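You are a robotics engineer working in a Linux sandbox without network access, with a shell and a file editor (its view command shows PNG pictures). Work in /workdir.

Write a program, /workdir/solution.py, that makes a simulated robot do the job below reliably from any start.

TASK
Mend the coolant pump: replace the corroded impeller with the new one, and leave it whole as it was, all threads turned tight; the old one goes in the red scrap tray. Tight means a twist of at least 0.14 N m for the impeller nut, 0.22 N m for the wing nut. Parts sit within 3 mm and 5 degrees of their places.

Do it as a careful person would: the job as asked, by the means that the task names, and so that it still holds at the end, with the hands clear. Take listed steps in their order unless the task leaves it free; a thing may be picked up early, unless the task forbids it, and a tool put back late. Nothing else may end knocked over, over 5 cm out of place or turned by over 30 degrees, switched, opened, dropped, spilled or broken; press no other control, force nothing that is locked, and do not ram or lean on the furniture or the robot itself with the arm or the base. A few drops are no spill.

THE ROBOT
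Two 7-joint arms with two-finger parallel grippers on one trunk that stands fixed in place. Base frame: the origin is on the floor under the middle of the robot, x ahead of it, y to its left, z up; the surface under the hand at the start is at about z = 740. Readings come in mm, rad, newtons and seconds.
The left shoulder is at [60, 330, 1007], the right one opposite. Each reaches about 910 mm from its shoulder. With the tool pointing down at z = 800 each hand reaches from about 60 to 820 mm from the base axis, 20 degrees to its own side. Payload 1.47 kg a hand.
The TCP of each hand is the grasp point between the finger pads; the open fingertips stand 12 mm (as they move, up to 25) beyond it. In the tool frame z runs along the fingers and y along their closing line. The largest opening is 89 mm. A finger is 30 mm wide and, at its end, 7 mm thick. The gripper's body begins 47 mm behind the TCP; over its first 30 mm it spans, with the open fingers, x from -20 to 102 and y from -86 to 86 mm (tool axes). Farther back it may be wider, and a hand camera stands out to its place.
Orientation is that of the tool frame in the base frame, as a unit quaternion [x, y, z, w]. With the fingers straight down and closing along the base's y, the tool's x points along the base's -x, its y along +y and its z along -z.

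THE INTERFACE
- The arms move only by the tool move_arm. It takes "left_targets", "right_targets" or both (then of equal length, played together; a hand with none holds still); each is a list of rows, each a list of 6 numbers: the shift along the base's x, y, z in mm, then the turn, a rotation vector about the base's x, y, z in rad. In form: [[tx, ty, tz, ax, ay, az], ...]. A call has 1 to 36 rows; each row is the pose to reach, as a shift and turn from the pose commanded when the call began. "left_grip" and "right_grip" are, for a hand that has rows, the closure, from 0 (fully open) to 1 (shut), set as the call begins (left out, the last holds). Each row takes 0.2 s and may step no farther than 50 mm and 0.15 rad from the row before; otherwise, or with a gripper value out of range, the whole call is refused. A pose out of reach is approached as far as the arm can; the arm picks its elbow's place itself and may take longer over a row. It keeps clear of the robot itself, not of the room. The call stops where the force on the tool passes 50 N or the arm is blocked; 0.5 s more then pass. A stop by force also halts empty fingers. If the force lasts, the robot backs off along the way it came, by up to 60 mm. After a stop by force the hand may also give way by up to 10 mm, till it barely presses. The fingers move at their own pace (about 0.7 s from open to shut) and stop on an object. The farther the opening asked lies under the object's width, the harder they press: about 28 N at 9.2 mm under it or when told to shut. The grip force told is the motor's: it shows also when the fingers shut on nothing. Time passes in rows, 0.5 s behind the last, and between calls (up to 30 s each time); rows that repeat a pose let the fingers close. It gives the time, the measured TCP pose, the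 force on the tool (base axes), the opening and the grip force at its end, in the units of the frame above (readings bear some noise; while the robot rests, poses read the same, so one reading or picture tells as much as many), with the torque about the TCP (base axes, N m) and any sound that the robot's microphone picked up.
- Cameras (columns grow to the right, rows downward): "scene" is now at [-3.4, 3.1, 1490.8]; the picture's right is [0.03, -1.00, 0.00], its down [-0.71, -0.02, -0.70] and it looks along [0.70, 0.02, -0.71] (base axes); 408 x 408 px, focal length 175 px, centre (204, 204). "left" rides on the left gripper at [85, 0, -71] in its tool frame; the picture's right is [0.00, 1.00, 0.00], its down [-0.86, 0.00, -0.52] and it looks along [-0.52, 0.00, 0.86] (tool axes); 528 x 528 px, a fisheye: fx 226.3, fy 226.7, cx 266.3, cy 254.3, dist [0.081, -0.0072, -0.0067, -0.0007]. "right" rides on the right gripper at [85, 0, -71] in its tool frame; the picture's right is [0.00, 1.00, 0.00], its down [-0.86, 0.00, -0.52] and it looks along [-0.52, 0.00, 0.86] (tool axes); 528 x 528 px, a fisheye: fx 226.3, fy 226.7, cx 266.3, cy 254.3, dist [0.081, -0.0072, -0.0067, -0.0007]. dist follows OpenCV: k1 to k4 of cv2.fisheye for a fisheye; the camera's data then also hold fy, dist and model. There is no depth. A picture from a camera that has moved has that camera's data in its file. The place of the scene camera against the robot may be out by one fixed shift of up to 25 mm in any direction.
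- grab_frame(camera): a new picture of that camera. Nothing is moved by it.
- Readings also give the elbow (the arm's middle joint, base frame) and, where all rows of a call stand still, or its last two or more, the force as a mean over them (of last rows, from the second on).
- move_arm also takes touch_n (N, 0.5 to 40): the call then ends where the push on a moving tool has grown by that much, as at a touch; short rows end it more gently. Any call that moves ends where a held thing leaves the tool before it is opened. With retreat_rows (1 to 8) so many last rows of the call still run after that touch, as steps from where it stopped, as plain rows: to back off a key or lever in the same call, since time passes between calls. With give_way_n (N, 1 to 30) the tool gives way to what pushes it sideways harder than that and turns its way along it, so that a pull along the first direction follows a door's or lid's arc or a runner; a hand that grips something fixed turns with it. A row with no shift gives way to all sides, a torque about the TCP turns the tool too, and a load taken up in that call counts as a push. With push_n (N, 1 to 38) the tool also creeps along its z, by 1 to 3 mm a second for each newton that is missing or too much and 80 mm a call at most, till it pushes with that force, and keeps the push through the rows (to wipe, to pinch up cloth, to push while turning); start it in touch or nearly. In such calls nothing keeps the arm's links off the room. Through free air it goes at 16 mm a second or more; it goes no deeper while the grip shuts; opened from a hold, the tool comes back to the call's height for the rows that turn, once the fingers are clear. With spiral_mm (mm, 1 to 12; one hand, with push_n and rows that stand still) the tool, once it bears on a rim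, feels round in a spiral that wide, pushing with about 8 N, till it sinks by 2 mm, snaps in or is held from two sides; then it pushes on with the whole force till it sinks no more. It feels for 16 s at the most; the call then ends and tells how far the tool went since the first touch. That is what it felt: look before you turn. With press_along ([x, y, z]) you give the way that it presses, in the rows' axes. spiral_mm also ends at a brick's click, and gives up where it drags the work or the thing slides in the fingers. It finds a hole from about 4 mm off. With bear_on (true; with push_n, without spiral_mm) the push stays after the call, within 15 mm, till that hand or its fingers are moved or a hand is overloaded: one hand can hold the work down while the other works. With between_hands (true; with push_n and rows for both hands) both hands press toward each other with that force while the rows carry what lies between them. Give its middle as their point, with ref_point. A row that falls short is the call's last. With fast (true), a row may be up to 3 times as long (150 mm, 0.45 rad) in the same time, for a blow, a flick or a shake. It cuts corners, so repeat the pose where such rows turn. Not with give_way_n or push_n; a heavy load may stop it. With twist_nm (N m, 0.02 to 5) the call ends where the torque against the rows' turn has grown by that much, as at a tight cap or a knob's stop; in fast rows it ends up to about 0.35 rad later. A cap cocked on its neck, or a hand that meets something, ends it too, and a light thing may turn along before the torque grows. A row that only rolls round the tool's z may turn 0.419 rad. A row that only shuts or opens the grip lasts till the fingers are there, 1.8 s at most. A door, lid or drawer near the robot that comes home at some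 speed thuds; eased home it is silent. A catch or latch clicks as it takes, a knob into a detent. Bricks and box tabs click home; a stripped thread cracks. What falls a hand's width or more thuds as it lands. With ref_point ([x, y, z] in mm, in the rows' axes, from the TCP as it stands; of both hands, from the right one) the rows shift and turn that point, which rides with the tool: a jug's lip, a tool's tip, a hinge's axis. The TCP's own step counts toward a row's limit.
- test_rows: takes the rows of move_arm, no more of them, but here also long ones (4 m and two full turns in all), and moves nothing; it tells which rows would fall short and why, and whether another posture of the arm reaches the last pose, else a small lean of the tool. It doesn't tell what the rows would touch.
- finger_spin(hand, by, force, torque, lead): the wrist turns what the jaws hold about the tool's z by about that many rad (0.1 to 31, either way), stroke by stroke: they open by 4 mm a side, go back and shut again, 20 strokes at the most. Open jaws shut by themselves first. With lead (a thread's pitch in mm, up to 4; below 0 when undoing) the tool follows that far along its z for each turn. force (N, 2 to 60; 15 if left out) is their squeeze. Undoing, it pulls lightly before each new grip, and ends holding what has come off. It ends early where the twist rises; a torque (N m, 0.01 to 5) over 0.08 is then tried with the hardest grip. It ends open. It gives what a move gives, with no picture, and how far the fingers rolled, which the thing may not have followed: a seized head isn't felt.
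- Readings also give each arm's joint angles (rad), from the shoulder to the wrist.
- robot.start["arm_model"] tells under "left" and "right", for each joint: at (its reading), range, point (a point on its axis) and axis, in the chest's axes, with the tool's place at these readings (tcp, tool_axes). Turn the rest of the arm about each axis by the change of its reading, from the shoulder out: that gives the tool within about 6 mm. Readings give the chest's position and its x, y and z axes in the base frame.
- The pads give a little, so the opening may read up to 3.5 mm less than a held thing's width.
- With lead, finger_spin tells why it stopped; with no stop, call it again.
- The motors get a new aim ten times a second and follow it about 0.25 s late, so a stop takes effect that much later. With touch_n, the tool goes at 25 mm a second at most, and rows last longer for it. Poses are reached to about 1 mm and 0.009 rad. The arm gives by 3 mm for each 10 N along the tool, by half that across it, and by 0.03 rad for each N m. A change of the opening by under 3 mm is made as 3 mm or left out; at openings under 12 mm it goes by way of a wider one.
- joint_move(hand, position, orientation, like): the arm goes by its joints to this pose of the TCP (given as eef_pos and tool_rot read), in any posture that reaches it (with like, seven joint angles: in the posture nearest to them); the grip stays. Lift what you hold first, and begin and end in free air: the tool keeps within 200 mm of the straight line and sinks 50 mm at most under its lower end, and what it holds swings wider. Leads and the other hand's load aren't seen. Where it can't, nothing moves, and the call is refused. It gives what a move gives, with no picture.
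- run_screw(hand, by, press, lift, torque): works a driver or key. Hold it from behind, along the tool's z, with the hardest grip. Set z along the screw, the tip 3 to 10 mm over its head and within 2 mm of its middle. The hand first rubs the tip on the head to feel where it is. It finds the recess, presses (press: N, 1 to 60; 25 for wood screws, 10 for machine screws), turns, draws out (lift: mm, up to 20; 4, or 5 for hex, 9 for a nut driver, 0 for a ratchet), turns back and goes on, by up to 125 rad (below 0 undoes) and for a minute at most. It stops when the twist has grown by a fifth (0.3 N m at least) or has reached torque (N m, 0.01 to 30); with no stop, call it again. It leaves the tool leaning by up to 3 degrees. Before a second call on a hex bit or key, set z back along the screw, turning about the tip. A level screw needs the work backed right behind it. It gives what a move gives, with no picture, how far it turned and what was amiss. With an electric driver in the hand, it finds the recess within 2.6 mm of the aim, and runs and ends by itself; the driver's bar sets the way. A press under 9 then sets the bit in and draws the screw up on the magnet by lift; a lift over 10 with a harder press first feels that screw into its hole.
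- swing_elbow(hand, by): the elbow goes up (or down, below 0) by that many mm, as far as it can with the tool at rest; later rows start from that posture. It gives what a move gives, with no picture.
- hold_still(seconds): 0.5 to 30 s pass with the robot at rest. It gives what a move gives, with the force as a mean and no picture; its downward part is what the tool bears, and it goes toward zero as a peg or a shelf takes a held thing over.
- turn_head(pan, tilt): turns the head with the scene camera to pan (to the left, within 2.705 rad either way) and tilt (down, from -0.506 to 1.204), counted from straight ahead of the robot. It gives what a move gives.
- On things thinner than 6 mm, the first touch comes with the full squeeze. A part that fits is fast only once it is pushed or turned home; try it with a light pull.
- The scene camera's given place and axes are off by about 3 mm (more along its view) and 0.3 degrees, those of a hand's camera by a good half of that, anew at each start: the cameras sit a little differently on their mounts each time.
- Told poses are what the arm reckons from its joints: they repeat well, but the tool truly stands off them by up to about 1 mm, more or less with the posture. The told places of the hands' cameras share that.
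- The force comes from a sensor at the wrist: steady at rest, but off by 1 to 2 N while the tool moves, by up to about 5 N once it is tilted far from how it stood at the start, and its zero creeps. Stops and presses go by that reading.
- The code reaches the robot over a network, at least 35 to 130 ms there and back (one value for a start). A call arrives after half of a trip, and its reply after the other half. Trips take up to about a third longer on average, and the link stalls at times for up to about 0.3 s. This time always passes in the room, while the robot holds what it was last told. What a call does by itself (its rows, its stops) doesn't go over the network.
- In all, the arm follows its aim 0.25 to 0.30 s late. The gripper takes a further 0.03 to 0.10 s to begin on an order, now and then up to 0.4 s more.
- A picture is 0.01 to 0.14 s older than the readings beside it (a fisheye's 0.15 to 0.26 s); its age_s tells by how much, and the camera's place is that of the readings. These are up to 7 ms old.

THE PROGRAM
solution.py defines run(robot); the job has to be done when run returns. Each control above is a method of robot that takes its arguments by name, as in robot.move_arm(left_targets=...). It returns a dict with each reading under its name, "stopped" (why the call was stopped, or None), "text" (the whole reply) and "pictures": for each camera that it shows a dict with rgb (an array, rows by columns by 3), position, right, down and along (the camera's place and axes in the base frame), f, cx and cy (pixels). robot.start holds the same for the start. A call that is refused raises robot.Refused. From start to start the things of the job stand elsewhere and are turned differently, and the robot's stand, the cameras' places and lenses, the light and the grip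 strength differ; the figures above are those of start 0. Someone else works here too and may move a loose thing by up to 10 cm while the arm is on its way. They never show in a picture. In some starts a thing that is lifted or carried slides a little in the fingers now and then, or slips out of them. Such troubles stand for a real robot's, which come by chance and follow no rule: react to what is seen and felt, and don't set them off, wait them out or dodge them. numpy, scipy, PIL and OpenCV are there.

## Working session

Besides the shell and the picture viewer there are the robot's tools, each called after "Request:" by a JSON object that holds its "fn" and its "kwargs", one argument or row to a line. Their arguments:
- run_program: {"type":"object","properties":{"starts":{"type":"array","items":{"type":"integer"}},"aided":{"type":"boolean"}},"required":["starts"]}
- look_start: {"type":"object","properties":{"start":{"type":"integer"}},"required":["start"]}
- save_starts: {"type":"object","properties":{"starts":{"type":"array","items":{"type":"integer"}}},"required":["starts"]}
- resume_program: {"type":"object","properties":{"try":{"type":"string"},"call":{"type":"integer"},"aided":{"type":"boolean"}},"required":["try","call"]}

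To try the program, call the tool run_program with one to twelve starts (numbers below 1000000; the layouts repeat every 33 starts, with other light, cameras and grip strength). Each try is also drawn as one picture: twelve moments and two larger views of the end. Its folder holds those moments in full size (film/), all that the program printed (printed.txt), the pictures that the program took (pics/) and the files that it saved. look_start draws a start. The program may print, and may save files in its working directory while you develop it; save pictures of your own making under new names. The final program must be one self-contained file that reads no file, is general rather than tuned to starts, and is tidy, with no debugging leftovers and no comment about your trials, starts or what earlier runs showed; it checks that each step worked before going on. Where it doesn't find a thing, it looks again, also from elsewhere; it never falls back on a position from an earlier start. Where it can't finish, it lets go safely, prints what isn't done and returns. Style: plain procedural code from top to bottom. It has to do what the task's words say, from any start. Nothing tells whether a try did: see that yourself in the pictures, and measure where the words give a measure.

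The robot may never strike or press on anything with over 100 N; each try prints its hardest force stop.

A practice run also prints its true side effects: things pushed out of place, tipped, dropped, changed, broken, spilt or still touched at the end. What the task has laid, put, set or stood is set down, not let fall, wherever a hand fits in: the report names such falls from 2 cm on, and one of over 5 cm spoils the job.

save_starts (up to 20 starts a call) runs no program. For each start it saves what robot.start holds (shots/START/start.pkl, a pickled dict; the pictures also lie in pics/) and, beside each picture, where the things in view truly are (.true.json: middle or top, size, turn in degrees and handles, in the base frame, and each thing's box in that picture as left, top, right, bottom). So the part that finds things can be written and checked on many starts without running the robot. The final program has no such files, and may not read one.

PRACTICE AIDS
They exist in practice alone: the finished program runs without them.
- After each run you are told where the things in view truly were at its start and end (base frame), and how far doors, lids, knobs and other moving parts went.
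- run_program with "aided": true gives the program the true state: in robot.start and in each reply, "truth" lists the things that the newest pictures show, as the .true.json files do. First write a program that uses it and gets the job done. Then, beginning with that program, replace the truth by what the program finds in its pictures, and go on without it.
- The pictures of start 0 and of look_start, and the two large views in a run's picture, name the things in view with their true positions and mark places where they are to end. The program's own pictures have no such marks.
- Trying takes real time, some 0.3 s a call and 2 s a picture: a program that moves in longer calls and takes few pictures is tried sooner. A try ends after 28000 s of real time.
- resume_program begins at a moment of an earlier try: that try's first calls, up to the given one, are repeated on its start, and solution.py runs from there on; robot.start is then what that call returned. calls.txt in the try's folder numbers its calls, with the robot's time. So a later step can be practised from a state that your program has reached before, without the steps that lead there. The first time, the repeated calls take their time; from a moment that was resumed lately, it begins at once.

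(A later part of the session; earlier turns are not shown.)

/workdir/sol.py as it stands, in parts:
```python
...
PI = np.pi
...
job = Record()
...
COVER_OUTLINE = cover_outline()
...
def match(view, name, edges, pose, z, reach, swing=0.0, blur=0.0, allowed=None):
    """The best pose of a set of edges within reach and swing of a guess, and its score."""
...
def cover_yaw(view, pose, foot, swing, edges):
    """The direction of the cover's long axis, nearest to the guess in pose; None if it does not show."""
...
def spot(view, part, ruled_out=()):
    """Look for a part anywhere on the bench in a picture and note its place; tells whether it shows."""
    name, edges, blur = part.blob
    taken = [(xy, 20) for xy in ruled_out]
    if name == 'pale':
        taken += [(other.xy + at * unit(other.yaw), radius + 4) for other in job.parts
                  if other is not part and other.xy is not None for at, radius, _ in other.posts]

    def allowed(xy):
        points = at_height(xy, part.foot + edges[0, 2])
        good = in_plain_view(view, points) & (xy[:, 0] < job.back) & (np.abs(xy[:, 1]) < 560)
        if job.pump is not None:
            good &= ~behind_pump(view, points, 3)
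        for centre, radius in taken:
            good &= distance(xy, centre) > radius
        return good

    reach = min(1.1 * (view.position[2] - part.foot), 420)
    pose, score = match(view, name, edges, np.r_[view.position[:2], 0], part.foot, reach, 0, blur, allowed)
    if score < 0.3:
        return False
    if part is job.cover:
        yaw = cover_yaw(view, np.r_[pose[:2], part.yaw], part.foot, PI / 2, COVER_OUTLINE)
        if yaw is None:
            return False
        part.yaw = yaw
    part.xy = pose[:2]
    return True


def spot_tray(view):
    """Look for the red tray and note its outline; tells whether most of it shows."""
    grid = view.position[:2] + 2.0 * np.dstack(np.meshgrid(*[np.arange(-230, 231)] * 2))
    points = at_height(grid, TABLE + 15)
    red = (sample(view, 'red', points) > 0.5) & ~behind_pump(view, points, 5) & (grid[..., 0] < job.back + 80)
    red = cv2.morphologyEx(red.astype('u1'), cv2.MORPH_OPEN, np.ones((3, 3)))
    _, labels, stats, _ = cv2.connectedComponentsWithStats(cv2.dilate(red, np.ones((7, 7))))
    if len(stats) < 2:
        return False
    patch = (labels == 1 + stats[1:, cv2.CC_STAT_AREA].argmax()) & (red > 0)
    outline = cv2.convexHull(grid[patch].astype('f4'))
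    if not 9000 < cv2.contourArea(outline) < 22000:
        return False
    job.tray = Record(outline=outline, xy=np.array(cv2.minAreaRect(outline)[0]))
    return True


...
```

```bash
    part, arm.held = arm.held, None
    part.xy, part.yaw, part.foot = arm.pose[:2].copy(), arm.pose[3] + part.grip_yaw, foot
    move(arm, gap=part.gap)


def lose(arm):
    """After a slip: free the fingers and note that the part lies somewhere under the hand."""
    if arm.held:
        print(f'The {arm.held.name} slipped out of the fingers.')
        let_go(arm, TABLE)
    rise(arm)


def set_down(arm, xy, foot, yaw):
    """Lower the held part till it stands and let go; keeps it if it meets nothing at that height."""
    z = foot + arm.held.grip
    travel(arm, xy, z + HOVER, yaw, arm.pose[4])
    if not holds(arm, arm.held):
        raise Dropped
    if move(arm, z=z + 13, step=5, touch_n=4) or not move(arm, z=z - 7, step=2, touch_n=3):
        return False
    let_go(arm, foot)
    move(arm, z=z + HOVER)
    return True


def park(arm, taker):
    """Put the held part on the bench, within the taker's reach."""
    refused = []
    try:
        for _ in range(5):
            xy, yaw = free_spot(arm, arm.held, taker, refused)
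            if set_down(arm, xy, TABLE, yaw):
                return
            refused.append(xy)
    except Dropped:
        return lose(arm)
    raise Unfinished(f'the {arm.held.name} cannot be put down')


def in_hand(arm):
    """Where the held part sits against the TCP: (x, y) along the hand's yaw, and its turn; or None."""
    part, view, tcp, yaw = arm.held, look(arm), place(arm), heading(arm, arm.pose[3])
    foot = tcp[2] - part.grip
    pose = measure(view, part, tcp[:2], foot, 7, yaw + part.grip_yaw)
    if pose is not None and part is job.cover:
        pose[2] = cover_yaw(view, pose, foot, 0.15, COVER_HOLES) or np.nan
    if pose is None or np.isnan(pose[2]):
        return None
    return np.r_[turned(pose[:2] - tcp[:2], -yaw), pose[2] - yaw]


def inspect(view, part):
    """Correct a part's place from close by; tells whether it stands about where it was thought to."""
    name, edges, blur = part.blob
    xy, reach = part.xy, 14
    if name in HUES:
        pose, score = match(view, name, edges, np.r_[xy, 0], part.foot, 20, 0, blur)
        if score < 0.25:
            return False
        xy, reach = pose[:2], 7
    pose = measure(view, part, xy, part.foot, reach, part.yaw)
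    if pose is None:
        return False
    if part is job.cover:
        yaw = cover_yaw(view, pose, part.foot, PI / 2, COVER_HOLES)
        if yaw is None:
            return False
        part.yaw = yaw
    part.xy = pose[:2]
    return True


def grasp(arm, part, yaw, tilt):
    """Grip the part under the hovering hand; backs off empty unless it sits well in the fingers."""
    z = part.foot + part.grip + 13 * np.sin(tilt)
    move(arm, part.xy, yaw=yaw)
    if not move(arm, z=z, step=5, touch_n=4) or place(arm)[2] < z + 3:
        settle(arm)
        width = close(arm)
        if holds(arm, part):
            take(arm, part)
            part.offset = np.zeros(3) if tilt or part is job.old else in_hand(arm)
            if part.offset is not None and np.hypot(*part.offset[:2]) < 2.5:
                return True
            let_go(arm, part.foot)
        elif part in job.wings and width > part.width:
            part.yaw += PI / 2
    move(arm, z=z + HOVER, gap=part.gap)
    return False


def grip_yaws(arm, part):
    """The yaws in which a part can be gripped: the cover along its length, a wing nut across its wings."""
    turns = np.arange(-6, 7) * PI
    if part is job.cover:
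        return part.yaw - PI / 2 + turns
    if part in job.wings:
        return np.add.outer(part.yaw + turns, [0, -0.4, 0.4, -0.8, 0.8]).ravel()
    return None


def fetch(arm, part, tilt=0.0):
    """Get a part from the bench into this hand, by way of a nearer place if it is out of reach."""
    ruled_out = []
    for _ in range(14):
        choice = stance(arm, part, part.xy, part.foot, [tilt], grip_yaws(arm, part))
        options = [(choice, arm)] if choice else [
            (stance(a, part, part.xy, part.foot, TILTS, grip_yaws(a, part)), a) for a in job.arms]
        options = [option for option in options if option[0]]
        if options:
            (_, yaw, lean), hand = min(options, key=lambda option: option[0][0])
            aim, turn = part.xy, part.yaw
            travel(hand, aim, part.foot + part.grip + HOVER, yaw, lean, part.gap)
        if not options or not inspect(look(hand), part):
            ruled_out.append(part.xy)
            part.foot = TABLE
            search(part, ruled_out[1:])
        elif distance(part.xy, aim) < 7 and abs(part.yaw - turn) < 0.12:
            if grasp(hand, part, yaw + part.yaw - turn, lean):
                if choice:
                    return
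                park(hand, arm)
    raise Unfinished(f'the {part.name} cannot be picked up')


# ---------------------------------------------------------------- finding the pump

def survey():
    """Find the pump, the new impeller and the scrap tray."""
    job.cover.foot = FLANGE
    for view in lookouts():
        if spot(view, job.cover):
            job.pump = Record(xy=job.cover.xy, yaw=job.cover.yaw)
            job.back = job.pump.xy[0] + 200
            break
    else:
        raise Unfinished('the pump is nowhere to be seen')
    caps = [job.pump.xy + turned((19, 80), job.pump.yaw + flip) for flip in (0, PI)]
    brass = [sample(view, 'brass', at_height(cap + np.dstack(np.mgrid[-10:11, -10:11]), 812)).sum() for cap in caps]
    job.pump.yaw += PI * (brass[1] > brass[0])
    if not spot_tray(view):
        search_tray()
    if not spot(view, job.new):
        search(job.new)


def calibrate(arm):
    """Look at the cover's boss from all round and touch it, to learn this arm's and its camera's errors."""
    top, rays, yaws, centre = FLANGE + 36, [], [], job.pump.xy
    for roll, back in ((PI, CAMERA_OUT), (PI / 2, 0), (3 * PI / 2, 0), (PI, 0)):
        yaw = arm.side * roll
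        travel(arm, centre + back * unit(yaw), CARRY - 3, yaw, gap=FULL_GAP)
        view = look(arm)
        pose = measure(view, job.cover, centre, FLANGE, 12, job.pump.yaw)
        if pose is None:
            raise Unfinished('the cover does not show from close by')
        if back:
            centre = pose[:2]
        rays.append((view.position, np.r_[pose[:2], top] - view.position, attitude(arm)))
        yaws.append(cover_yaw(view, pose, FLANGE, 0.1, COVER_OUTLINE) or job.pump.yaw)
    if not move(arm, z=top + FINGERTIP - 8, gap=27, step=2, touch_n=3):
        raise Unfinished('the cover is not felt where it was seen')
    level = place(arm)[2] - FINGERTIP - top
    move(arm, z=CARRY)

    def misses(x):
        eyes = [(eye + turn.apply(x[2:]) - [0, 0, level], ray) for eye, ray, turn in rays]
        return np.r_[np.ravel([(eye + ray * (top - eye[2]) / ray[2])[:2] - x[:2] for eye, ray in eyes]), 0.05 * x[2:]]

    fit = least_squares(misses, np.r_[centre, 0, 0, 0])
    if np.abs(fit.fun).max() > 2:
        raise Unfinished('the views of the cover do not agree')
    if all(a.lens is None for a in job.arms):
        job.pump.xy, job.pump.yaw = fit.x[:2], np.median(yaws)
    arm.lens, arm.bias = fit.x[2:], np.r_[fit.x[:2] - job.pump.xy, level]
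    arm.pose[:3] -= arm.bias


def note_homes(main):
    """Give each part of the pump its place, and each nut the arm that is to turn it."""
    for part in job.parts:
        part.home, part.arm = job.pump.xy.copy(), main
    for wing, end in zip(job.wings, (-1, 1)):
        wing.home += end * STUD * unit(job.pump.yaw)
        if stretch(main, wing.home, CARRY, 0, 0) > STRETCH:
            wing.arm = min(job.arms, key=lambda a: distance(wing.home, a.shoulder[:2]))
    job.wings.sort(key=lambda wing: wing.arm is main)
    for part in job.parts:
        if part is not job.new:
            part.xy, part.yaw, part.foot = part.home, job.pump.yaw, part.seat


# ---------------------------------------------------------------- taking the pump apart

def stroke_ends(arm):
    """The lower and upper yaw of a half-turn stroke."""
    return arm.side * PI - PI / 2, arm.side * PI + PI / 2


def reach_for(arm, part, yaw):
    """Feel down round a part on the pump to the height at which it is gripped."""
    z = part.seat + part.grip
    travel(arm, part.home, CARRY - 8, yaw, gap=part.gap)
    if move(arm, z=z, step=5, touch_n=4):
        move(arm, z=max(place(arm)[2] + 1.5, z))
    return arm.pose[2] - z


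def back_off(arm, part):
    """Turn a gripped nut off its thread by half turns; tells how many it took."""
    low, high = stroke_ends(arm)
    z = arm.pose[2]
    for strokes in range(1, 21):
        if not 12 < close(arm) < 40:
            raise Unfinished(f'the {part.name} is not between the fingers')
        before = place(arm)[:2]
        z += PITCH / 2
        move(arm, z=z + 3, yaw=high, rest=1)
        if push(arm) > -3:
            if not move(arm, z=z + 16, step=2, touch_n=4):
                part.yaw = high
                take(arm, part)
                return strokes
            move(arm, z=z)
        elif strokes > 1:
            part.home = part.home + 0.4 * ((before + place(arm)[:2]) / 2 - part.home)
        move(arm, part.home, z, low, gap=part.gap)
    raise Unfinished(f'the {part.name} does not come off')


def remove_nut(part):
    arm = part.arm
    if arm.lens is None:
        calibrate(arm)
    if reach_for(arm, part, stroke_ends(arm)[0]) > 4:
        raise Unfinished(f'something is in the way of the {part.name}')
    part.strokes = back_off(arm, part)
    park(arm, arm)


def cover_grip_yaw(arm):
    return arm.side * PI + wrapped(job.pump.yaw - PI / 2, PI)


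def remove_cover():
    cover, arm = job.cover, job.cover.arm
    for _ in range(3):
        if reach_for(arm, cover, cover_grip_yaw(arm)) > 4 or not close(arm) or not holds(arm, cover):
            raise Unfinished('the cover is not between the fingers')
        take(arm, cover)
        if not move(arm, z=cover.entry + 8, step=3, touch_n=10):
            return park(arm, arm)
        move(arm, z=cover.seat + cover.grip, step=3, touch_n=6)
        let_go(arm, cover.seat)
    raise Unfinished('the cover does not lift off')


def remove_impeller():
    """Wring the corroded impeller up its shaft: turning it to and fro breaks the friction."""
    old, arm = job.old, job.old.arm
    old.home = job.new.home = job.nut.home
    ends = stroke_ends(arm)
    reach_for(arm, old, ends[0])
    close(arm)
    if not holds(arm, old):
        raise Unfinished('the corroded impeller is not between the fingers')
    take(arm, old)
    for stroke in range(1, 25):
        move(arm, z=arm.pose[2] + 5 * (push(arm) > -11), yaw=ends[stroke % 2])
        if arm.pose[2] > old.entry + 4 and push(arm) > -2.5:
            return
    raise Unfinished('the corroded impeller does not come off')


def tray_place(arm, tilts):
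    """The deepest place in the tray at which this arm can set the impeller: (xy, yaw, tilt), or None."""
    spots = job.tray.xy + np.mgrid[-21:22:7, -21:22:7].reshape(2, -1).T
    spots = sorted((xy for xy in spots if depth_in_tray(xy) > 43), key=lambda xy: distance(xy, job.tray.xy))
    for tilt in tilts:
        for xy in spots:
            choice = stance(arm, job.old, xy, TABLE + 4, [tilt])
            if choice:
                return xy, choice[1], tilt
    return None


def tray_carrier():
    """The arm and tilt that suit the tray best."""
    for tilt in TILTS:
        for arm in sorted(job.arms, key=lambda a: distance(job.tray.xy, a.shoulder[:2])):
            if tray_place(arm, [tilt]):
                return arm, tilt
    raise Unfinished('the scrap tray is out of reach')


def lies_in_tray(view):
    if not spot_tray(view):
        return False
    pose, score = match(view, *job.old.blob[:2], np.r_[job.tray.xy, 0], TABLE + 4, 45, 0, job.old.blob[2])
    return score > 0.3 and depth_in_tray(pose) > 24


def scrap():
    """Set the corroded impeller down in the tray, changing hands over the bench where need be."""
    old, arm = job.old, job.old.arm
    for _ in range(10):
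        try:
            if arm.held is None:
                arm, tilt = tray_carrier()
                fetch(arm, old, tilt)
            target = tray_place(arm, arm.pose[4:])
            if target is None:
                park(arm, tray_carrier()[0])
                continue
            xy, yaw, tilt = target
            travel(arm, xy, CARRY, yaw, tilt)
            if not spot_tray(look(arm)):
                park(arm, arm)
                search_tray()
            elif depth_in_tray(xy) > 40 and set_down(arm, xy, TABLE + 4, yaw):
                if any(lies_in_tray(view) for view, _ in zip(lookouts(xy), range(2))):
                    return
        except Dropped:
            lose(arm)
    raise Unfinished('the corroded impeller does not get into the tray')


# ---------------------------------------------------------------- building the pump up

NUDGES = [np.zeros(2)] + [1.6 * unit(k * PI / 3) for k in (0, 3, 1, 4, 2, 5)]


def offer(arm, part, yaw, nudge):
    """Hold a part just over its stud or shaft; tells whether it still sits in the fingers as gripped."""
    travel(arm, part.home, CARRY, yaw)
    if not holds(arm, part):
        raise Dropped
    offset = in_hand(arm)
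    if offset is None or distance(offset[:2], part.offset[:2]) > 1.0:
        return False
    if part is job.cover:
        yaw += wrapped(job.pump.yaw - yaw - offset[2], PI)
    move(arm, part.home + nudge - turned(offset, yaw), yaw=yaw)
    if move(arm, z=part.entry + 6, step=5, touch_n=4):
        return False
    settle(arm, 0.4, 3)
    return True


def fit(part, yaw, seat):
    """Fetch a part and offer it to the pump till seat(arm, part) succeeds, gripping anew if it slides."""
    arm, tries = part.arm, 0
    for _ in range(16):
        try:
            if arm.held is None:
                fetch(arm, part)
            if not offer(arm, part, yaw, NUDGES[tries % len(NUDGES)]):
                park(arm, arm)
            elif seat(arm, part):
                part.xy, part.foot = part.home, part.seat
                return rise(arm)
            else:
                tries += 1
                rise(arm)
        except Dropped:
            lose(arm)
    raise Unfinished(f'the {part.name} does not go on')


def press_on(arm, part):
    """Wring the new impeller down its shaft till it bears on the shoulder."""
    ends, seated = stroke_ends(arm), part.seat + part.grip - 1
    move(arm, z=part.entry - 4, step=1.5, touch_n=4)
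    for stroke in range(20):
        started = place(arm)[2] < part.entry - 5
        if stroke > 3 and not started:
            return False
        sink = 5 if push(arm) < (22 if started else 9) else 0
        move(arm, part.home if started else None, arm.pose[2] - sink, ends[stroke % 2])
        if place(arm)[2] < seated + 1 and push(arm) > 14:
            move(arm, z=place(arm)[2] + 1)
            let_go(arm, part.seat)
            return True
    raise Unfinished('the new impeller sticks on its shaft')


def put_on(arm, part):
    """Lower the cover over its studs till it lies on the gasket."""
    seated = part.seat + part.grip
    if not move(arm, z=seated - 6, step=1.5, touch_n=5) or place(arm)[2] > seated + 2:
        return False
    let_go(arm, part.seat)
    return True


def regrip(arm, part, z):
    move(arm, part.home, z, arm.pose[3] + PI, gap=part.gap)
    if not 12 < close(arm) < 40:
        raise Unfinished(f'the {part.name} is not between the fingers')


def tighten(arm, part):
    """Turn a snug nut on in small steps; tells whether it is tight, or only ran heavy for a moment.

    A wing nut is turned to its torque. The round nut is turned on till the fingers slip round it.
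    """
    torques = []
    for _ in range(45):
        if arm.pose[3] < stroke_ends(arm)[0] - 0.2:
            regrip(arm, part, arm.pose[2])
        move(arm, yaw=arm.pose[3] - 0.06)
        torques.append(twist(arm))
        if part is job.nut:
            if len(torques) >= 10 and np.sort(torques)[-3] > part.tight:
                return True
        elif torques[-1] > part.tight:
            return True
        if len(torques) >= 8 and np.mean(torques[-4:]) < 0.06:
            return False
    raise Unfinished(f'the {part.name} does not take its torque')


def screw_on(arm, part):
    """Start a nut on its thread, test it with a pull, run it down and tighten it."""
    low, seated = stroke_ends(arm)[0], part.seat + part.grip
    if not move(arm, z=part.entry - 5, step=1.5, touch_n=4):
        return False
    z = arm.pose[2]
    move(arm, part.home, z - 1.6, low, turn=0.3)
    move(arm, z=z + 2.5, rest=1)
    if push(arm) > -2.5:
        return False
    move(arm, z=z - 0.6)
    let_go(arm, part.seat)
    done = 1.0
    while done < part.strokes + 4:
        left = max(part.strokes - done - 1, 0)
        if arm.pose[3] < low + 0.3:
            regrip(arm, part, seated + left * PITCH / 2)
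        yaw = arm.pose[3]
        snug = move(arm, z=seated + max(left - 1, 0) * PITCH / 2, yaw=low, turn=0.41 if left > 1 else 0.17,
                    twist_nm=part.snug)
        done += (yaw - arm.pose[3]) / PI
        if snug and tighten(arm, part):
            if done < part.strokes - 2.5:
                raise Unfinished(f'the {part.name} binds before it is home')
            move(arm, gap=part.gap)
            return True
    raise Unfinished(f'the {part.name} does not tighten')


def check():
    """Look over the finished work."""
    arm = job.cover.arm
    travel(arm, job.pump.xy, CARRY, arm.side * PI, gap=FULL_GAP)
    pose = measure(look(arm), job.cover, job.pump.xy, FLANGE, 8)
    if pose is None or distance(pose[:2], job.pump.xy) > 2.5:
        raise Unfinished('the cover does not sit in its place')
    if not any(lies_in_tray(view) for view, _ in zip(lookouts(job.tray.xy), range(3))):
        search_tray()
        search(job.old)
        scrap()


# ---------------------------------------------------------------- the job

def prepare():
    job.arms = [make_arm('left', 1), make_arm('right', -1)]
    survey()
    main = min(job.arms, key=lambda a: distance(job.pump.xy, a.shoulder[:2]) - 10 * (a is job.active))
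    calibrate(main)
    note_homes(main)


def fit_nut(part):
    fit(part, stroke_ends(part.arm)[1], screw_on)


def clear_hands():
    """Put down whatever is still held and take the hands away from the work."""
    arm = job.active
    if arm is None:
        return
    try:
        if arm.held and not move(arm, z=max(CARRY, arm.pose[2] + 5), step=3, touch_n=6):
            park(arm, arm)
    except (Unfinished, Dropped, job.robot.Refused):
        pass
    try:
        if reading(arm, 'finger_force') > 5:
            move(arm, gap=min(reading(arm, 'finger_gap') + 20, FULL_GAP))
        withdraw(arm)
    except (Unfinished, Dropped, job.robot.Refused) as trouble:
        print(f'The {arm.name} hand could not be withdrawn: {trouble}')


STEPS = [('find the pump, the new impeller and the tray', prepare),
         ('take off the first wing nut', lambda: remove_nut(job.wings[0])),
         ('take off the second wing nut', lambda: remove_nut(job.wings[1])),
         ('take off the cover', remove_cover),
         ('take off the impeller nut', lambda: remove_nut(job.nut)),
         ('pull the corroded impeller', remove_impeller),
         ('put it in the scrap tray', scrap),
         ('fit the new impeller', lambda: fit(job.new, stroke_ends(job.new.arm)[1], press_on)),
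         ('tighten the impeller nut', lambda: fit_nut(job.nut)),
         ('fit the cover', lambda: fit(job.cover, cover_grip_yaw(job.cover.arm), put_on)),
         ('tighten one wing nut', lambda: fit_nut(job.wings[1])),
         ('tighten the other wing nut', lambda: fit_nut(job.wings[0])),
         ('check the work', check)]


def run(robot):
    job.robot, job.reply = robot, robot.start
    job.active, job.pump, job.tray, job.back = None, None, None, 800.0
    make_parts()
    for number, (_, step) in enumerate(STEPS):
        try:
            step()
        except (Unfinished, Dropped, robot.Refused) as trouble:
            print(f'Stopped: {str(trouble) or "a part slipped out of the fingers"}.')
            print('Not done: ' + '; '.join(words for words, _ in STEPS[number:]) + '.')
            break
    else:
        print('The pump is mended and the corroded impeller lies in the scrap tray.')
    clear_hands()
EOF
cat > dev/debug.py <<'EOF'


# ======== development wrapper (never part of the final program) ========
import pickle as _pk, sys as _sys, time as _time, traceback as _tb
_LOG = open('log.txt', 'w')
_META = []
def _f(v, n=1):
    if v is None: return 'None'
    if isinstance(v, Record): return getattr(v, 'name', 'rec').replace(' ', '_')
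    if isinstance(v, (bool, np.bool_, str)): return str(v)
    if isinstance(v, (list, tuple)): return '(' + ' '.join(_f(x, n) for x in v) + ')'
    if isinstance(v, np.ndarray): return '(' + ' '.join('%.*f' % (n, x) for x in v.ravel()[:8]) + ')'
    if isinstance(v, (int, float, np.number)): return '%.*f' % (n, v)
    return type(v).__name__
def _log(*a):
    print(*a, file=_LOG, flush=True)
class _Spy:
    def __init__(self, robot):
        self.r, self.n, self.start, self.Refused, self.truth = robot, 0, robot.start, robot.Refused, []
    def __getattr__(self, name):
        def call(**kw):
            self.n += 1
            try: r = getattr(self.r, name)(**kw)
            except self.Refused as e:
                _log('#%d REFUSED' % self.n, name, e); raise
            if 'truth' in r: self.truth = r['truth']
            if name == 'grab_frame':
                h = kw['camera']
                arm = [a for a in job.arms if a.name == h][0]
                _META.append(dict(n=self.n, cam=h, truth=r.get('truth'), pos=job.reply[h + '_eef_pos'], rot=job.reply[h + '_tool_rot'], bias=arm.bias.copy(), lens=arm.lens, held=arm.held and arm.held.name, who=[f.name for f in _tb.extract_stack()[-5:-1]]))
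                _pk.dump(_META, open('meta.pkl', 'wb'))
                _log('#%d pic %s' % (self.n, h))
                return r
            h = kw.get('hand') or ('left' if 'left_targets' in kw else 'right')
            if h + '_eef_pos' not in r: _log('#%d' % self.n, name, r['text'][:200]); return r
            m = Rotation.from_quat(r[h + '_tool_rot']).as_matrix()
            rows = kw.get(h + '_targets', [[0] * 6])
            extra = [l for l in r['text'].split('\n') if l and not l.startswith(('clock', 'left_', 'right_', 'chest', 'head', 'stop')) and 'joints allow' not in l]
            _log('#%d t%.0f %s n%d%s%s p%s y%.2f l%.3f F%s M%s g%.1f j7%.1f %s %s' % (self.n, r['clock'], h[0], len(rows), ' G%.0f' % (88.9 * (1 - kw[h + '_grip'])) if h + '_grip' in kw else '', ''.join(' %s%g' % (k[:2], v) for k, v in kw.items() if k in ('touch_n', 'twist_nm', 'push_n', 'spiral_mm')), _f(np.array(r[h + '_eef_pos'])), np.arctan2(-m[0, 1], m[1, 1]), np.hypot(*m[:2, 2]), _f(np.array(r[h + '_ft_force'])), _f(np.array(r[h + '_moment']), 2), r[h + '_finger_gap'], r[h + '_joint angles'][6], 'STOP:' + r['stopped'][:60] if r['stopped'] else '', ' '.join(extra)[:200]))
            return r
        return call
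def _true(part):
    key = {'cover': 'pump cover'}.get(part.name, 'wing nut' if 'wing' in part.name else part.name)
    return ' '.join('T%s y%s t%s' % (_f(np.array(t['centre']), 0), t.get('yaw'), t.get('tilt')) for t in job.robot.truth if t['name'] == key and 'centre' in t)
def _wrap(name, after=None, enter=False):
    fn = globals()[name]
    def inner(*a, **k):
        if enter: _log('>> %s' % name, _f(a))
        t = _time.process_time()
        r = fn(*a, **k)
        _log('  << %s%s = %s %s%s' % (name, _f([x for x in a if isinstance(x, Record) and hasattr(x, 'name')]), _f(r, 3 if name in ('in_hand', 'cover_yaw') else 2), after(r, *a) if after else '', ' cpu%.1f' % (_time.process_time() - t) if _time.process_time() - t > 1 else ''))
        return r
    globals()[name] = inner
_wrap('match', lambda r, *a: a[1])
_wrap('measure'); _wrap('cover_yaw')
_wrap('spot', lambda r, v, p, *a: _f(p.xy) + ' ' + _true(p))
_wrap('inspect', lambda r, v, p: _f(p.xy) + ' ' + _true(p))
_wrap('in_hand', lambda r, arm: _true(arm.held))
_wrap('spot_tray', lambda r, v: (_f(job.tray.xy) + ' A%.0f ' % cv2.contourArea(job.tray.outline) if job.tray else '') + ' '.join(str(t['top']) for t in job.robot.truth if t['name'] == 'red scrap tray'))
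_wrap('calibrate', lambda r, arm: 'pump %s %.4f lens %s bias %s' % (_f(job.pump.xy, 2), job.pump.yaw, _f(arm.lens, 2), _f(arm.bias, 2)), True)
_wrap('back_off', lambda r, arm, p: 'home ' + _f(p.home, 2), True)
_wrap('free_spot'); _wrap('tray_place'); _wrap('lies_in_tray')
for _n in ('grasp', 'set_down', 'offer', 'press_on', 'put_on', 'screw_on', 'tighten', 'fetch', 'park', 'search', 'search_tray', 'lose'): _wrap(_n, None, True)
def _dump(k):
    state = {a: b for a, b in vars(job).items() if a not in ('robot', 'reply')}
    _pk.dump(state, open('state%d.pkl' % k, 'wb'))
def _step(k, words, fn):
    def inner():
        _log('==== STEP %d %s (call %d, t%.0f)' % (k, words, job.robot.n, job.reply['clock']))
        _dump(k)
        if k >= globals().get('STOP_AT', 99): raise Unfinished('dev stop')
        fn()
    return words, inner
STEPS[:] = [_step(k, *s) for k, s in enumerate(STEPS)]
_run = run
def run(robot):
    spy = _Spy(robot)
    if 'RESUME' not in globals(): return _run(spy)
    folder, k, spy.n = RESUME
    vars(job).update(_pk.load(open('%s/state%d.pkl' % (folder, k), 'rb')))
    job.robot, job.reply = spy, robot.start
    if 'TEST' in globals(): return TEST()
    try:
        for _, step in STEPS[k:]: step()
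    except (Unfinished, Dropped) as e: print('Stopped', repr(e))
    clear_hands()
EOF
cat > tmp/a.py <<'EOF'
import sys,time,glob; sys.path.insert(0,'/workdir/dev'); sys.path.insert(0,'/workdir')
from v import load,tr
import sol as S, numpy as np
from sol import job, Record
np.set_printoptions(precision=1,suppress=True,linewidth=170)
class Fake:
    def grab_frame(self,camera): return self.r
job.robot=Fake()
m0=S.match
def m(*a,**k):
    r=m0(*a,**k); sc.append(round(float(r[1]),2)); return r
S.match=m
for d in sorted(glob.glob('/workdir/runs/019_start*')):
  for n in ('svl','svr'):
    try: r,p=load(d+'/'+n)
    except Exception: continue
    job.robot.r=r; job.pump=job.tray=None; job.back=800; S.make_parts(); job.cover.foot=819
    v=S.look(Record(name=p['cam'],bias=np.zeros(3),lens=None)); sc=[]
    t=time.time()
    a=S.spot(v,job.cover)
    if not a: print(d[-3:],n,'no pump',sc); continue
    job.pump=Record(xy=job.cover.xy,yaw=-np.pi/2); job.back=job.pump.xy[0]+200
    b=S.spot_tray(v); c=S.spot(v,job.new)
    T=lambda n,k='centre': np.array(tr(r,n)[k][:2]) if tr(r,n) else np.nan
    print(d[-3:],n,job.cover.xy-T('pump cover'),np.degrees(job.cover.yaw).round(1),b and job.tray.xy-T('red scrap tray','top'),b and S.cv2.contourArea(job.tray.outline),c and job.new.xy-T('new impeller'),sc,round(time.time()-t,1))
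EOF
python3 tmp/a.py
```

```text
103 svl [-2.2 -2.5] -89.8 [-1.3 -2.6] 15619.999084472656 [-5.4 -1.3] [0.5, 0.28, 0.29, 0.83] 0.5
103 svr [-0.6  0.7] 89.7 [1.9 1.3] 16832.0 [-1.1  1.1] [0.4, 0.25, 0.27, 0.86] 0.4
105 svl no pump [0.39, -0.0, 0.05]
105 svr no pump [0.29]
108 svl [-0.8  0.3] -89.7 [ 0.7 -2.3] 16076.000354766846 [ 0.5 -1.5] [0.47, 0.33, 0.35, 0.97] 0.4
108 svr [-0.5 -0.6] 89.6 [0.6 0.2] 15794.000371932983 [-0.1 -1.3] [0.39, 0.27, 0.27, 0.91] 0.4
110 svl [-2.3  4.7] -89.4 [-2.   1.2] 14810.001724243164 [-5.2  8.4] [0.38, 0.21, 0.23, 0.84] 0.4
110 svr [-2.3  0.1] 89.4 [  0.7 -21.4] 11862.0 [-2.3 -0.4] [0.32, 0.17, 0.18, 0.9] 0.4
112 svl [-0.7 -1.6] -89.7 [ 1.1 -3.1] 15692.00051522255 False [0.51, 0.2, 0.2, 0.11] 0.4
112 svr [-2.1 -2.7] 89.6 [0.5 0.4] 15274.000154428184 False [0.5, 0.36, 0.37, 0.06] 0.4
114 svl [-3.7  2.1] -89.4 [-1.6  2.1] 15618.0 [-10.6  -9.5] [0.46, 0.24, 0.25, 0.33] 0.4
114 svr [-2.3  0.3] 89.5 [-1.4  2.3] 17871.998153686523 [-11.6   0.2] [0.49, 0.24, 0.25, 0.63] 0.4
120 svl no pump [0.27]
120 svr [ 0.3 -1.9] 88.9 [ 1.4 -1.5] 17012.0 [-2.3 -0.1] [0.32, 0.18, 0.19, 0.86] 0.3
125 svl [ 2.  -2.3] -89.1 [ 2.6 -2.4] 15536.000915527344 [-0.5 -0.5] [0.3, 0.14, 0.15, 0.88] 0.4
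125 svr [-3.5  0.4] 89.5 [-1.3  2.2] 16781.99961090088 [-4.6 -0.2] [0.35, 0.27, 0.29, 0.89] 0.5
127 svl [-1.2 -1.9] -89.8 [ 0.6 -2.1] 15433.99909210205 [-3.3 -1.8] [0.4, 0.25, 0.25, 0.91] 0.4
127 svr [-4.9 -1. ] 88.9 [-3.   0.7] 16762.0 [-4.1 -1. ] [0.46, 0.28, 0.31, 0.68] 0.4
129 svl [-3.2 -0.8] -89.8 [ 0.6 -3. ] 15394.0 [-4.  -2.5] [0.41, 0.25, 0.28, 0.93] 0.5
129 svr no pump [0.35, 0.03, 0.06]
130 svl [-2.6  1.6] -89.5 [-0.9  2.1] 16096.0 [-3.   2.2] [0.43, 0.28, 0.28, 0.74] 0.5
130 svr [-5.  -2.7] 88.6 [ -4.7 -24.3] 12490.001815795898 [-7.6 -0.9] [0.37, 0.17, 0.17, 0.88] 0.4
```

```bash
cd /workdir && python3 - <<'EOF'
s=open('sol.py').read()
old=s[s.index("    pose, score = match(view, name, edges, np.r_[view.position[:2], 0]"):s.index("def spot_tray")]
new='''    for _ in range(8):
        pose, score = match(view, name, edges, np.r_[view.position[:2], 0], part.foot, reach, 0, blur, allowed)
        if score < (0.2 if part is job.cover else 0.3):
            break
        yaw = part.yaw
        if part is job.cover:
            yaw = cover_yaw(view, np.r_[pose[:2], yaw], part.foot, PI / 2, COVER_OUTLINE)
        if yaw is not None:
            part.xy, part.yaw = pose[:2], yaw
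            return True
        taken.append((pose[:2], 12))
    return False


'''
s=s.replace(old,new)
open('sol.py','w').write(s)
EOF
python3 tmp/a.py | grep -E "^(105|120|129)"; cat sol.py dev/debug.py > solution.py
```

```text
105 svl [-0.4 -2.2] -88.8 [-1.  -1.5] 15695.999084472656 [ 0.  -1.8] [0.39, -0.0, 0.05, 0.37, 0.25, 0.25, 0.75] 1.0
105 svr [-2.8 -4.8] 89.2 [-0.8 -5.7] 16602.0 [-3.7 -2.1] [0.29, 0.23, 0.25, 0.91] 0.5
120 svl [-1.3 -0.3] -89.4 [0.5 1.1] 15100.0 [-4.1  2.1] [0.27, 0.01, 0.02, 0.24, 0.17, 0.17, 0.76] 0.7
120 svr [ 0.3 -1.9] 88.9 [ 1.4 -1.5] 17012.0 [-2.3 -0.1] [0.32, 0.18, 0.19, 0.86] 0.6
129 svl [-3.2 -0.8] -89.8 [ 0.6 -3. ] 15394.0 [-4.  -2.5] [0.41, 0.25, 0.28, 0.93] 0.5
129 svr [-4.2 -2. ] 89.1 [ -4.6 -24.5] 12280.0 [-4.9 -3.3] [0.35, 0.03, 0.06, 0.27, 0.19, 0.2, 0.45] 0.7
```

Request:
{"fn": "run_program", "kwargs": {
  "starts": [2],
  "aided": true
}}

```text
start 2: the program ran to its end; ended at 967 s after 560 calls; force stops 0; side effects: none; picture: runs/021_start2/film.png
truly, at the start (base frame, mm): new impeller middle [632.0, -209.0, 753.0], turned -175.0 degrees; pump cover middle [585.0, -100.0, 837.0], turned -90.0 degrees; wing nut middle [585.0, -40.0, 836.0], turned -90.0 degrees; wing nut middle [585.0, -160.0, 836.0], turned -90.0 degrees; red scrap tray top [565.0, 54.0, 744.0], turned -50.0 degrees; scrap tray middle [565.0, 54.0, 752.0], turned -50.0 degrees
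truly, at the end (base frame, mm): new impeller middle [585.0, -100.0, 818.0], turned -34.0 degrees; pump cover middle [585.0, -100.0, 837.0], turned -90.0 degrees; impeller nut middle [585.0, -100.0, 837.0], turned 78.0 degrees; wing nut middle [585.0, -40.0, 836.0], turned 113.0 degrees; wing nut middle [585.0, -160.0, 836.0], turned 100.0 degrees; corroded impeller middle [568.0, 54.0, 757.0], turned 40.0 degrees; red scrap tray top [565.0, 54.0, 744.0], turned -50.0 degrees
The pump is mended and the corroded impeller lies in the scrap tray.
```

```bash
cd /workdir && grep -v "^#" runs/021_start2/log.txt | cut -c1-190 | grep -v "<< match"
```

```text
==== STEP 0 find the pump, the new impeller and the tray (call 0, t0)
  << cover_yaw() = 1.568 
  << spot(cover) = True (587.0 -98.6) T(585 -100 837) y-90.0 t0
  << spot_tray() = True (567.0 54.7) A14720 [565.0, 54.0, 744.0]
  << spot(new_impeller) = True (633.5 -206.7) T(632 -209 753) y-175.0 t0
>> calibrate (right)
  << measure(cover) = (585.62 -100.69 4.71) 
  << cover_yaw() = 4.716 
  << measure(cover) = (585.41 -99.82 4.71) 
  << cover_yaw() = 4.712 
  << measure(cover) = (586.21 -103.25 4.71) 
  << cover_yaw() = 4.713 
  << measure(cover) = (587.72 -100.38 4.71) 
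  << cover_yaw() = 4.716 
  << calibrate(right) = None pump (585.85 -101.31) 4.7146 lens (0.26 0.61 -3.35) bias (0.00 0.00 0.60)
==== STEP 1 take off the first wing nut (call 28, t42)
>> back_off (right first_wing_nut)
  << back_off(right first_wing_nut) = 12.00 home (585.25 -39.56)
>> park (right right)
  << free_spot(right first_wing_nut right) = ((425.85 -161.31) -1.52) 
>> set_down (right (425.9 -161.3) 740.0 -1.5)
  << set_down(right) = True 
  << park(right right) = None 
==== STEP 2 take off the second wing nut (call 76, t146)
>> back_off (right second_wing_nut)
  << back_off(right second_wing_nut) = 12.00 home (585.38 -159.77)
>> park (right right)
  << free_spot(right second_wing_nut right) = ((485.85 -241.31) -0.87) 
>> set_down (right (485.9 -241.3) 740.0 -0.9)
  << set_down(right) = True 
  << park(right right) = None 
==== STEP 3 take off the cover (call 125, t252)
>> park (right right)
  << free_spot(right cover right) = ((385.85 -21.31) -3.14) 
>> set_down (right (385.9 -21.3) 740.0 -3.1)
  << set_down(right) = True 
  << park(right right) = None 
==== STEP 4 take off the impeller nut (call 139, t277)
>> back_off (right impeller_nut)
  << back_off(right impeller_nut) = 12.00 home (584.96 -99.70)
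>> park (right right)
  << free_spot(right impeller_nut right) = ((385.85 -241.31) -1.52) 
>> set_down (right (385.9 -241.3) 740.0 -1.5)
  << set_down(right) = True 
  << park(right right) = None 
==== STEP 5 pull the corroded impeller (call 200, t389)
==== STEP 6 put it in the scrap tray (call 214, t418)
  << tray_place(right) = ((567.02 54.70) -2.43 0.00) 
  << spot_tray() = True (563.8 51.3) A15854 [565.0, 54.0, 744.0]
>> set_down (right (567.0 54.7) 744.0 -2.4)
  << set_down(right) = True 
  << spot_tray() = True (566.1 53.1) A15360 [565.0, 54.0, 744.0]
  << lies_in_tray() = True 
==== STEP 7 fit the new impeller (call 229, t436)
>> fetch (right new_impeller)
  << inspect(new_impeller) = False (633.5 -206.7) T(567 -260 753) y-178.0 t0
>> search (new_impeller ())
  << spot(new_impeller) = True (569.5 -260.5) T(567 -260 753) y-178.0 t0
  << search(new_impeller) = None 
  << measure(new_impeller) = (567.91 -261.75 0.00) 
  << inspect(new_impeller) = True (567.9 -261.7) T(567 -260 753) y-178.0 t0
>> grasp (right new_impeller -4.0 0.0)
  << measure(new_impeller) = (567.03 -262.27 -0.00) 
  << in_hand(right) = (0.254 0.400 3.990) T(567 -261 753) y-178.0 t0
  << grasp(right new_impeller) = True 
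  << fetch(right new_impeller) = None 
>> offer (right new_impeller -1.6 (0.0 0.0))
  << measure(new_impeller) = (585.48 -103.23 2.42) 
  << in_hand(right) = (3.334 0.777 3.990) T(585 -102 873) y-39.0 t0
  << offer(right new_impeller) = False 
>> park (right right)
  << free_spot(right new_impeller right) = ((465.85 -341.31) -1.52) 
>> set_down (right (465.9 -341.3) 740.0 -1.5)
  << set_down(right) = True 
  << park(right right) = None 
>> fetch (right new_impeller)
  << measure(new_impeller) = (466.60 -344.85 2.47) 
  << inspect(new_impeller) = True (466.6 -344.8) T(466 -343 753) y-36.0 t0
>> grasp (right new_impeller -1.5 0.0)
  << measure(new_impeller) = (466.57 -345.18 2.47) 
  << in_hand(right) = (-0.209 0.279 3.990) T(466 -343 753) y-36.0 t0
  << grasp(right new_impeller) = True 
  << fetch(right new_impeller) = None 
>> offer (right new_impeller -1.6 (0.0 0.0))
  << measure(new_impeller) = (585.70 -99.49 2.42) 
  << in_hand(right) = (-0.709 0.898 3.990) T(585 -98 873) y-39.0 t0
  << offer(right new_impeller) = True 
>> press_on (right new_impeller)
  << press_on(right new_impeller) = True 
==== STEP 8 tighten the impeller nut (call 286, t514)
>> fetch (right impeller_nut)
  << measure(impeller_nut) = (386.73 -242.26 -1.52) 
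  << inspect(impeller_nut) = True (386.7 -242.3) T(386 -241 747) y-92.0 t0
>> grasp (right impeller_nut -1.5 0.0)
  << measure(impeller_nut) = (387.86 -242.44 -1.52) 
  << in_hand(right) = (0.267 0.553 0.000) T(387 -241 747) y-93.0 t1
  << grasp(right impeller_nut) = True 
  << fetch(right impeller_nut) = None 
>> offer (right impeller_nut -1.6 (0.0 0.0))
  << measure(impeller_nut) = (585.82 -100.47 -1.57) 
  << in_hand(right) = (0.374 0.425 0.000) T(585 -99 880) y-96.0 t1
  << offer(right impeller_nut) = True 
>> screw_on (right impeller_nut)
>> tighten (right impeller_nut)
  << tighten(right impeller_nut) = True 
  << screw_on(right impeller_nut) = True 
==== STEP 9 fit the cover (call 353, t628)
>> fetch (right cover)
  << measure(cover) = (386.02 -23.18 4.71) 
  << cover_yaw() = 4.713 
  << inspect(cover) = True (386.0 -23.2) T(385 -22 758) y-90.0 t0
>> grasp (right cover -3.1 0.0)
  << measure(cover) = (385.88 -24.99 4.72) 
  << cover_yaw() = 4.714 
  << in_hand(right) = (0.426 1.885 7.852) T(385 -23 758) y-90.0 t0
  << grasp(right cover) = True 
  << fetch(right cover) = None 
>> offer (right cover -3.1 (0.0 0.0))
  << measure(cover) = (585.99 -103.53 4.72) 
  << cover_yaw() = 4.714 
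  << in_hand(right) = (-0.584 2.635 7.851) T(585 -102 880) y-90.0 t0
  << offer(right cover) = False 
>> park (right right)
  << free_spot(right cover right) = ((385.85 -21.31) -3.14) 
>> set_down (right (385.9 -21.3) 740.0 -3.1)
  << set_down(right) = True 
  << park(right right) = None 
>> fetch (right cover)
  << measure(cover) = (385.19 -22.47 4.71) 
  << cover_yaw() = 4.714 
  << inspect(cover) = True (385.2 -22.5) T(385 -21 758) y-90.0 t0
>> grasp (right cover -3.1 0.0)
  << measure(cover) = (385.09 -24.60 4.71) 
  << cover_yaw() = 4.713 
  << in_hand(right) = (-0.289 1.900 7.853) T(385 -23 758) y-90.0 t0
  << grasp(right cover) = True 
  << fetch(right cover) = None 
>> offer (right cover -3.1 (0.0 0.0))
  << measure(cover) = (586.65 -103.07 4.72) 
  << cover_yaw() = 4.710 
  << in_hand(right) = (-0.940 1.770 7.847) T(586 -102 880) y-90.0 t0
  << offer(right cover) = True 
>> put_on (right cover)
  << put_on(right cover) = True 
==== STEP 10 tighten one wing nut (call 386, t675)
>> fetch (right second_wing_nut)
  << measure(second_wing_nut) = (487.27 -243.41 -0.87) 
  << inspect(second_wing_nut) = True (487.3 -243.4) T(426 -161 750) y-95.0 t0 T(486 -242 750) y-57.0 t0
>> grasp (right second_wing_nut -4.0 0.0)
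  << measure(second_wing_nut) = (487.23 -244.82 -0.86) 
  << in_hand(right) = (-1.110 1.033 3.142) T(426 -161 750) y-95.0 t0 T(486 -242 750) y-57.0 t0
  << grasp(right second_wing_nut) = True 
  << fetch(right second_wing_nut) = None 
>> offer (right second_wing_nut -1.6 (0.0 0.0))
  << measure(second_wing_nut) = (586.20 -163.04 1.57) 
  << in_hand(right) = (3.241 0.708 3.142) T(426 -161 750) y-95.0 t0 T(586 -162 883) y82.0 t0
  << offer(right second_wing_nut) = False 
>> park (right right)
  << free_spot(right second_wing_nut right) = ((485.85 -241.31) -0.87) 
>> set_down (right (485.9 -241.3) 740.0 -0.9)
  << set_down(right) = True 
  << park(right right) = None 
>> fetch (right second_wing_nut)
  << measure(second_wing_nut) = (488.07 -243.70 2.27) 
  << inspect(second_wing_nut) = True (488.1 -243.7) T(426 -161 750) y-95.0 t0 T(487 -242 750) y122.0 t0
>> grasp (right second_wing_nut -0.9 0.0)
  << measure(second_wing_nut) = (488.34 -244.27 2.27) 
  << in_hand(right) = (0.593 -0.186 3.142) T(426 -161 750) y-95.0 t0 T(487 -243 750) y122.0 t0
  << grasp(right second_wing_nut) = True 
  << fetch(right second_wing_nut) = None 
>> offer (right second_wing_nut -1.6 (0.0 0.0))
  << measure(second_wing_nut) = (586.09 -160.41 1.57) 
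  << in_hand(right) = (0.515 0.586 3.142) T(426 -161 750) y-95.0 t0 T(585 -159 884) y82.0 t0
  << offer(right second_wing_nut) = True 
>> screw_on (right second_wing_nut)
>> tighten (right second_wing_nut)
  << tighten(right second_wing_nut) = True 
  << screw_on(right second_wing_nut) = True 
==== STEP 11 tighten the other wing nut (call 469, t818)
>> fetch (right first_wing_nut)
  << measure(first_wing_nut) = (426.92 -162.65 -1.52) 
  << inspect(first_wing_nut) = True (426.9 -162.7) T(426 -161 750) y-95.0 t0 T(585 -160 836) y100.0 t0
>> grasp (right first_wing_nut -5.1 0.0)
  << measure(first_wing_nut) = (427.98 -163.24 -1.52) 
  << in_hand(right) = (0.139 -0.780 3.542) T(428 -162 750) y-96.0 t0 T(585 -160 836) y100.0 t0
  << grasp(right first_wing_nut) = True 
  << fetch(right first_wing_nut) = None 
>> offer (right first_wing_nut -1.6 (0.0 0.0))
  << measure(first_wing_nut) = (585.56 -42.45 1.96) 
  << in_hand(right) = (2.746 0.382 3.542) T(585 -42 883) y104.0 t1 T(585 -160 836) y100.0 t0
  << offer(right first_wing_nut) = False 
>> park (right right)
  << free_spot(right first_wing_nut right) = ((425.85 -161.31) -1.52) 
>> set_down (right (425.9 -161.3) 740.0 -1.5)
  << set_down(right) = True 
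  << park(right right) = None 
>> fetch (right first_wing_nut)
  << measure(first_wing_nut) = (426.23 -163.99 2.02) 
  << inspect(first_wing_nut) = True (426.2 -164.0) T(425 -163 750) y107.0 t0 T(585 -160 836) y100.0 t0
>> grasp (right first_wing_nut -1.5 0.0)
  << measure(first_wing_nut) = (427.15 -163.47 2.02) 
  << in_hand(right) = (0.310 0.831 3.542) T(426 -163 750) y106.0 t0 T(585 -160 836) y100.0 t0
  << grasp(right first_wing_nut) = True 
  << fetch(right first_wing_nut) = None 
>> offer (right first_wing_nut -1.6 (0.0 0.0))
  << measure(first_wing_nut) = (586.13 -39.80 1.98) 
  << in_hand(right) = (1.011 1.128 3.542) T(585 -39 883) y104.0 t0 T(585 -160 836) y100.0 t0
  << offer(right first_wing_nut) = True 
>> screw_on (right first_wing_nut)
>> tighten (right first_wing_nut)
  << tighten(right first_wing_nut) = True 
  << screw_on(right first_wing_nut) = True 
==== STEP 12 check the work (call 552, t956)
  << measure(cover) = (586.91 -101.37 0.00) 
  << spot_tray() = True (565.8 53.4) A15306 [565.0, 54.0, 744.0]
  << lies_in_tray() = True 
```

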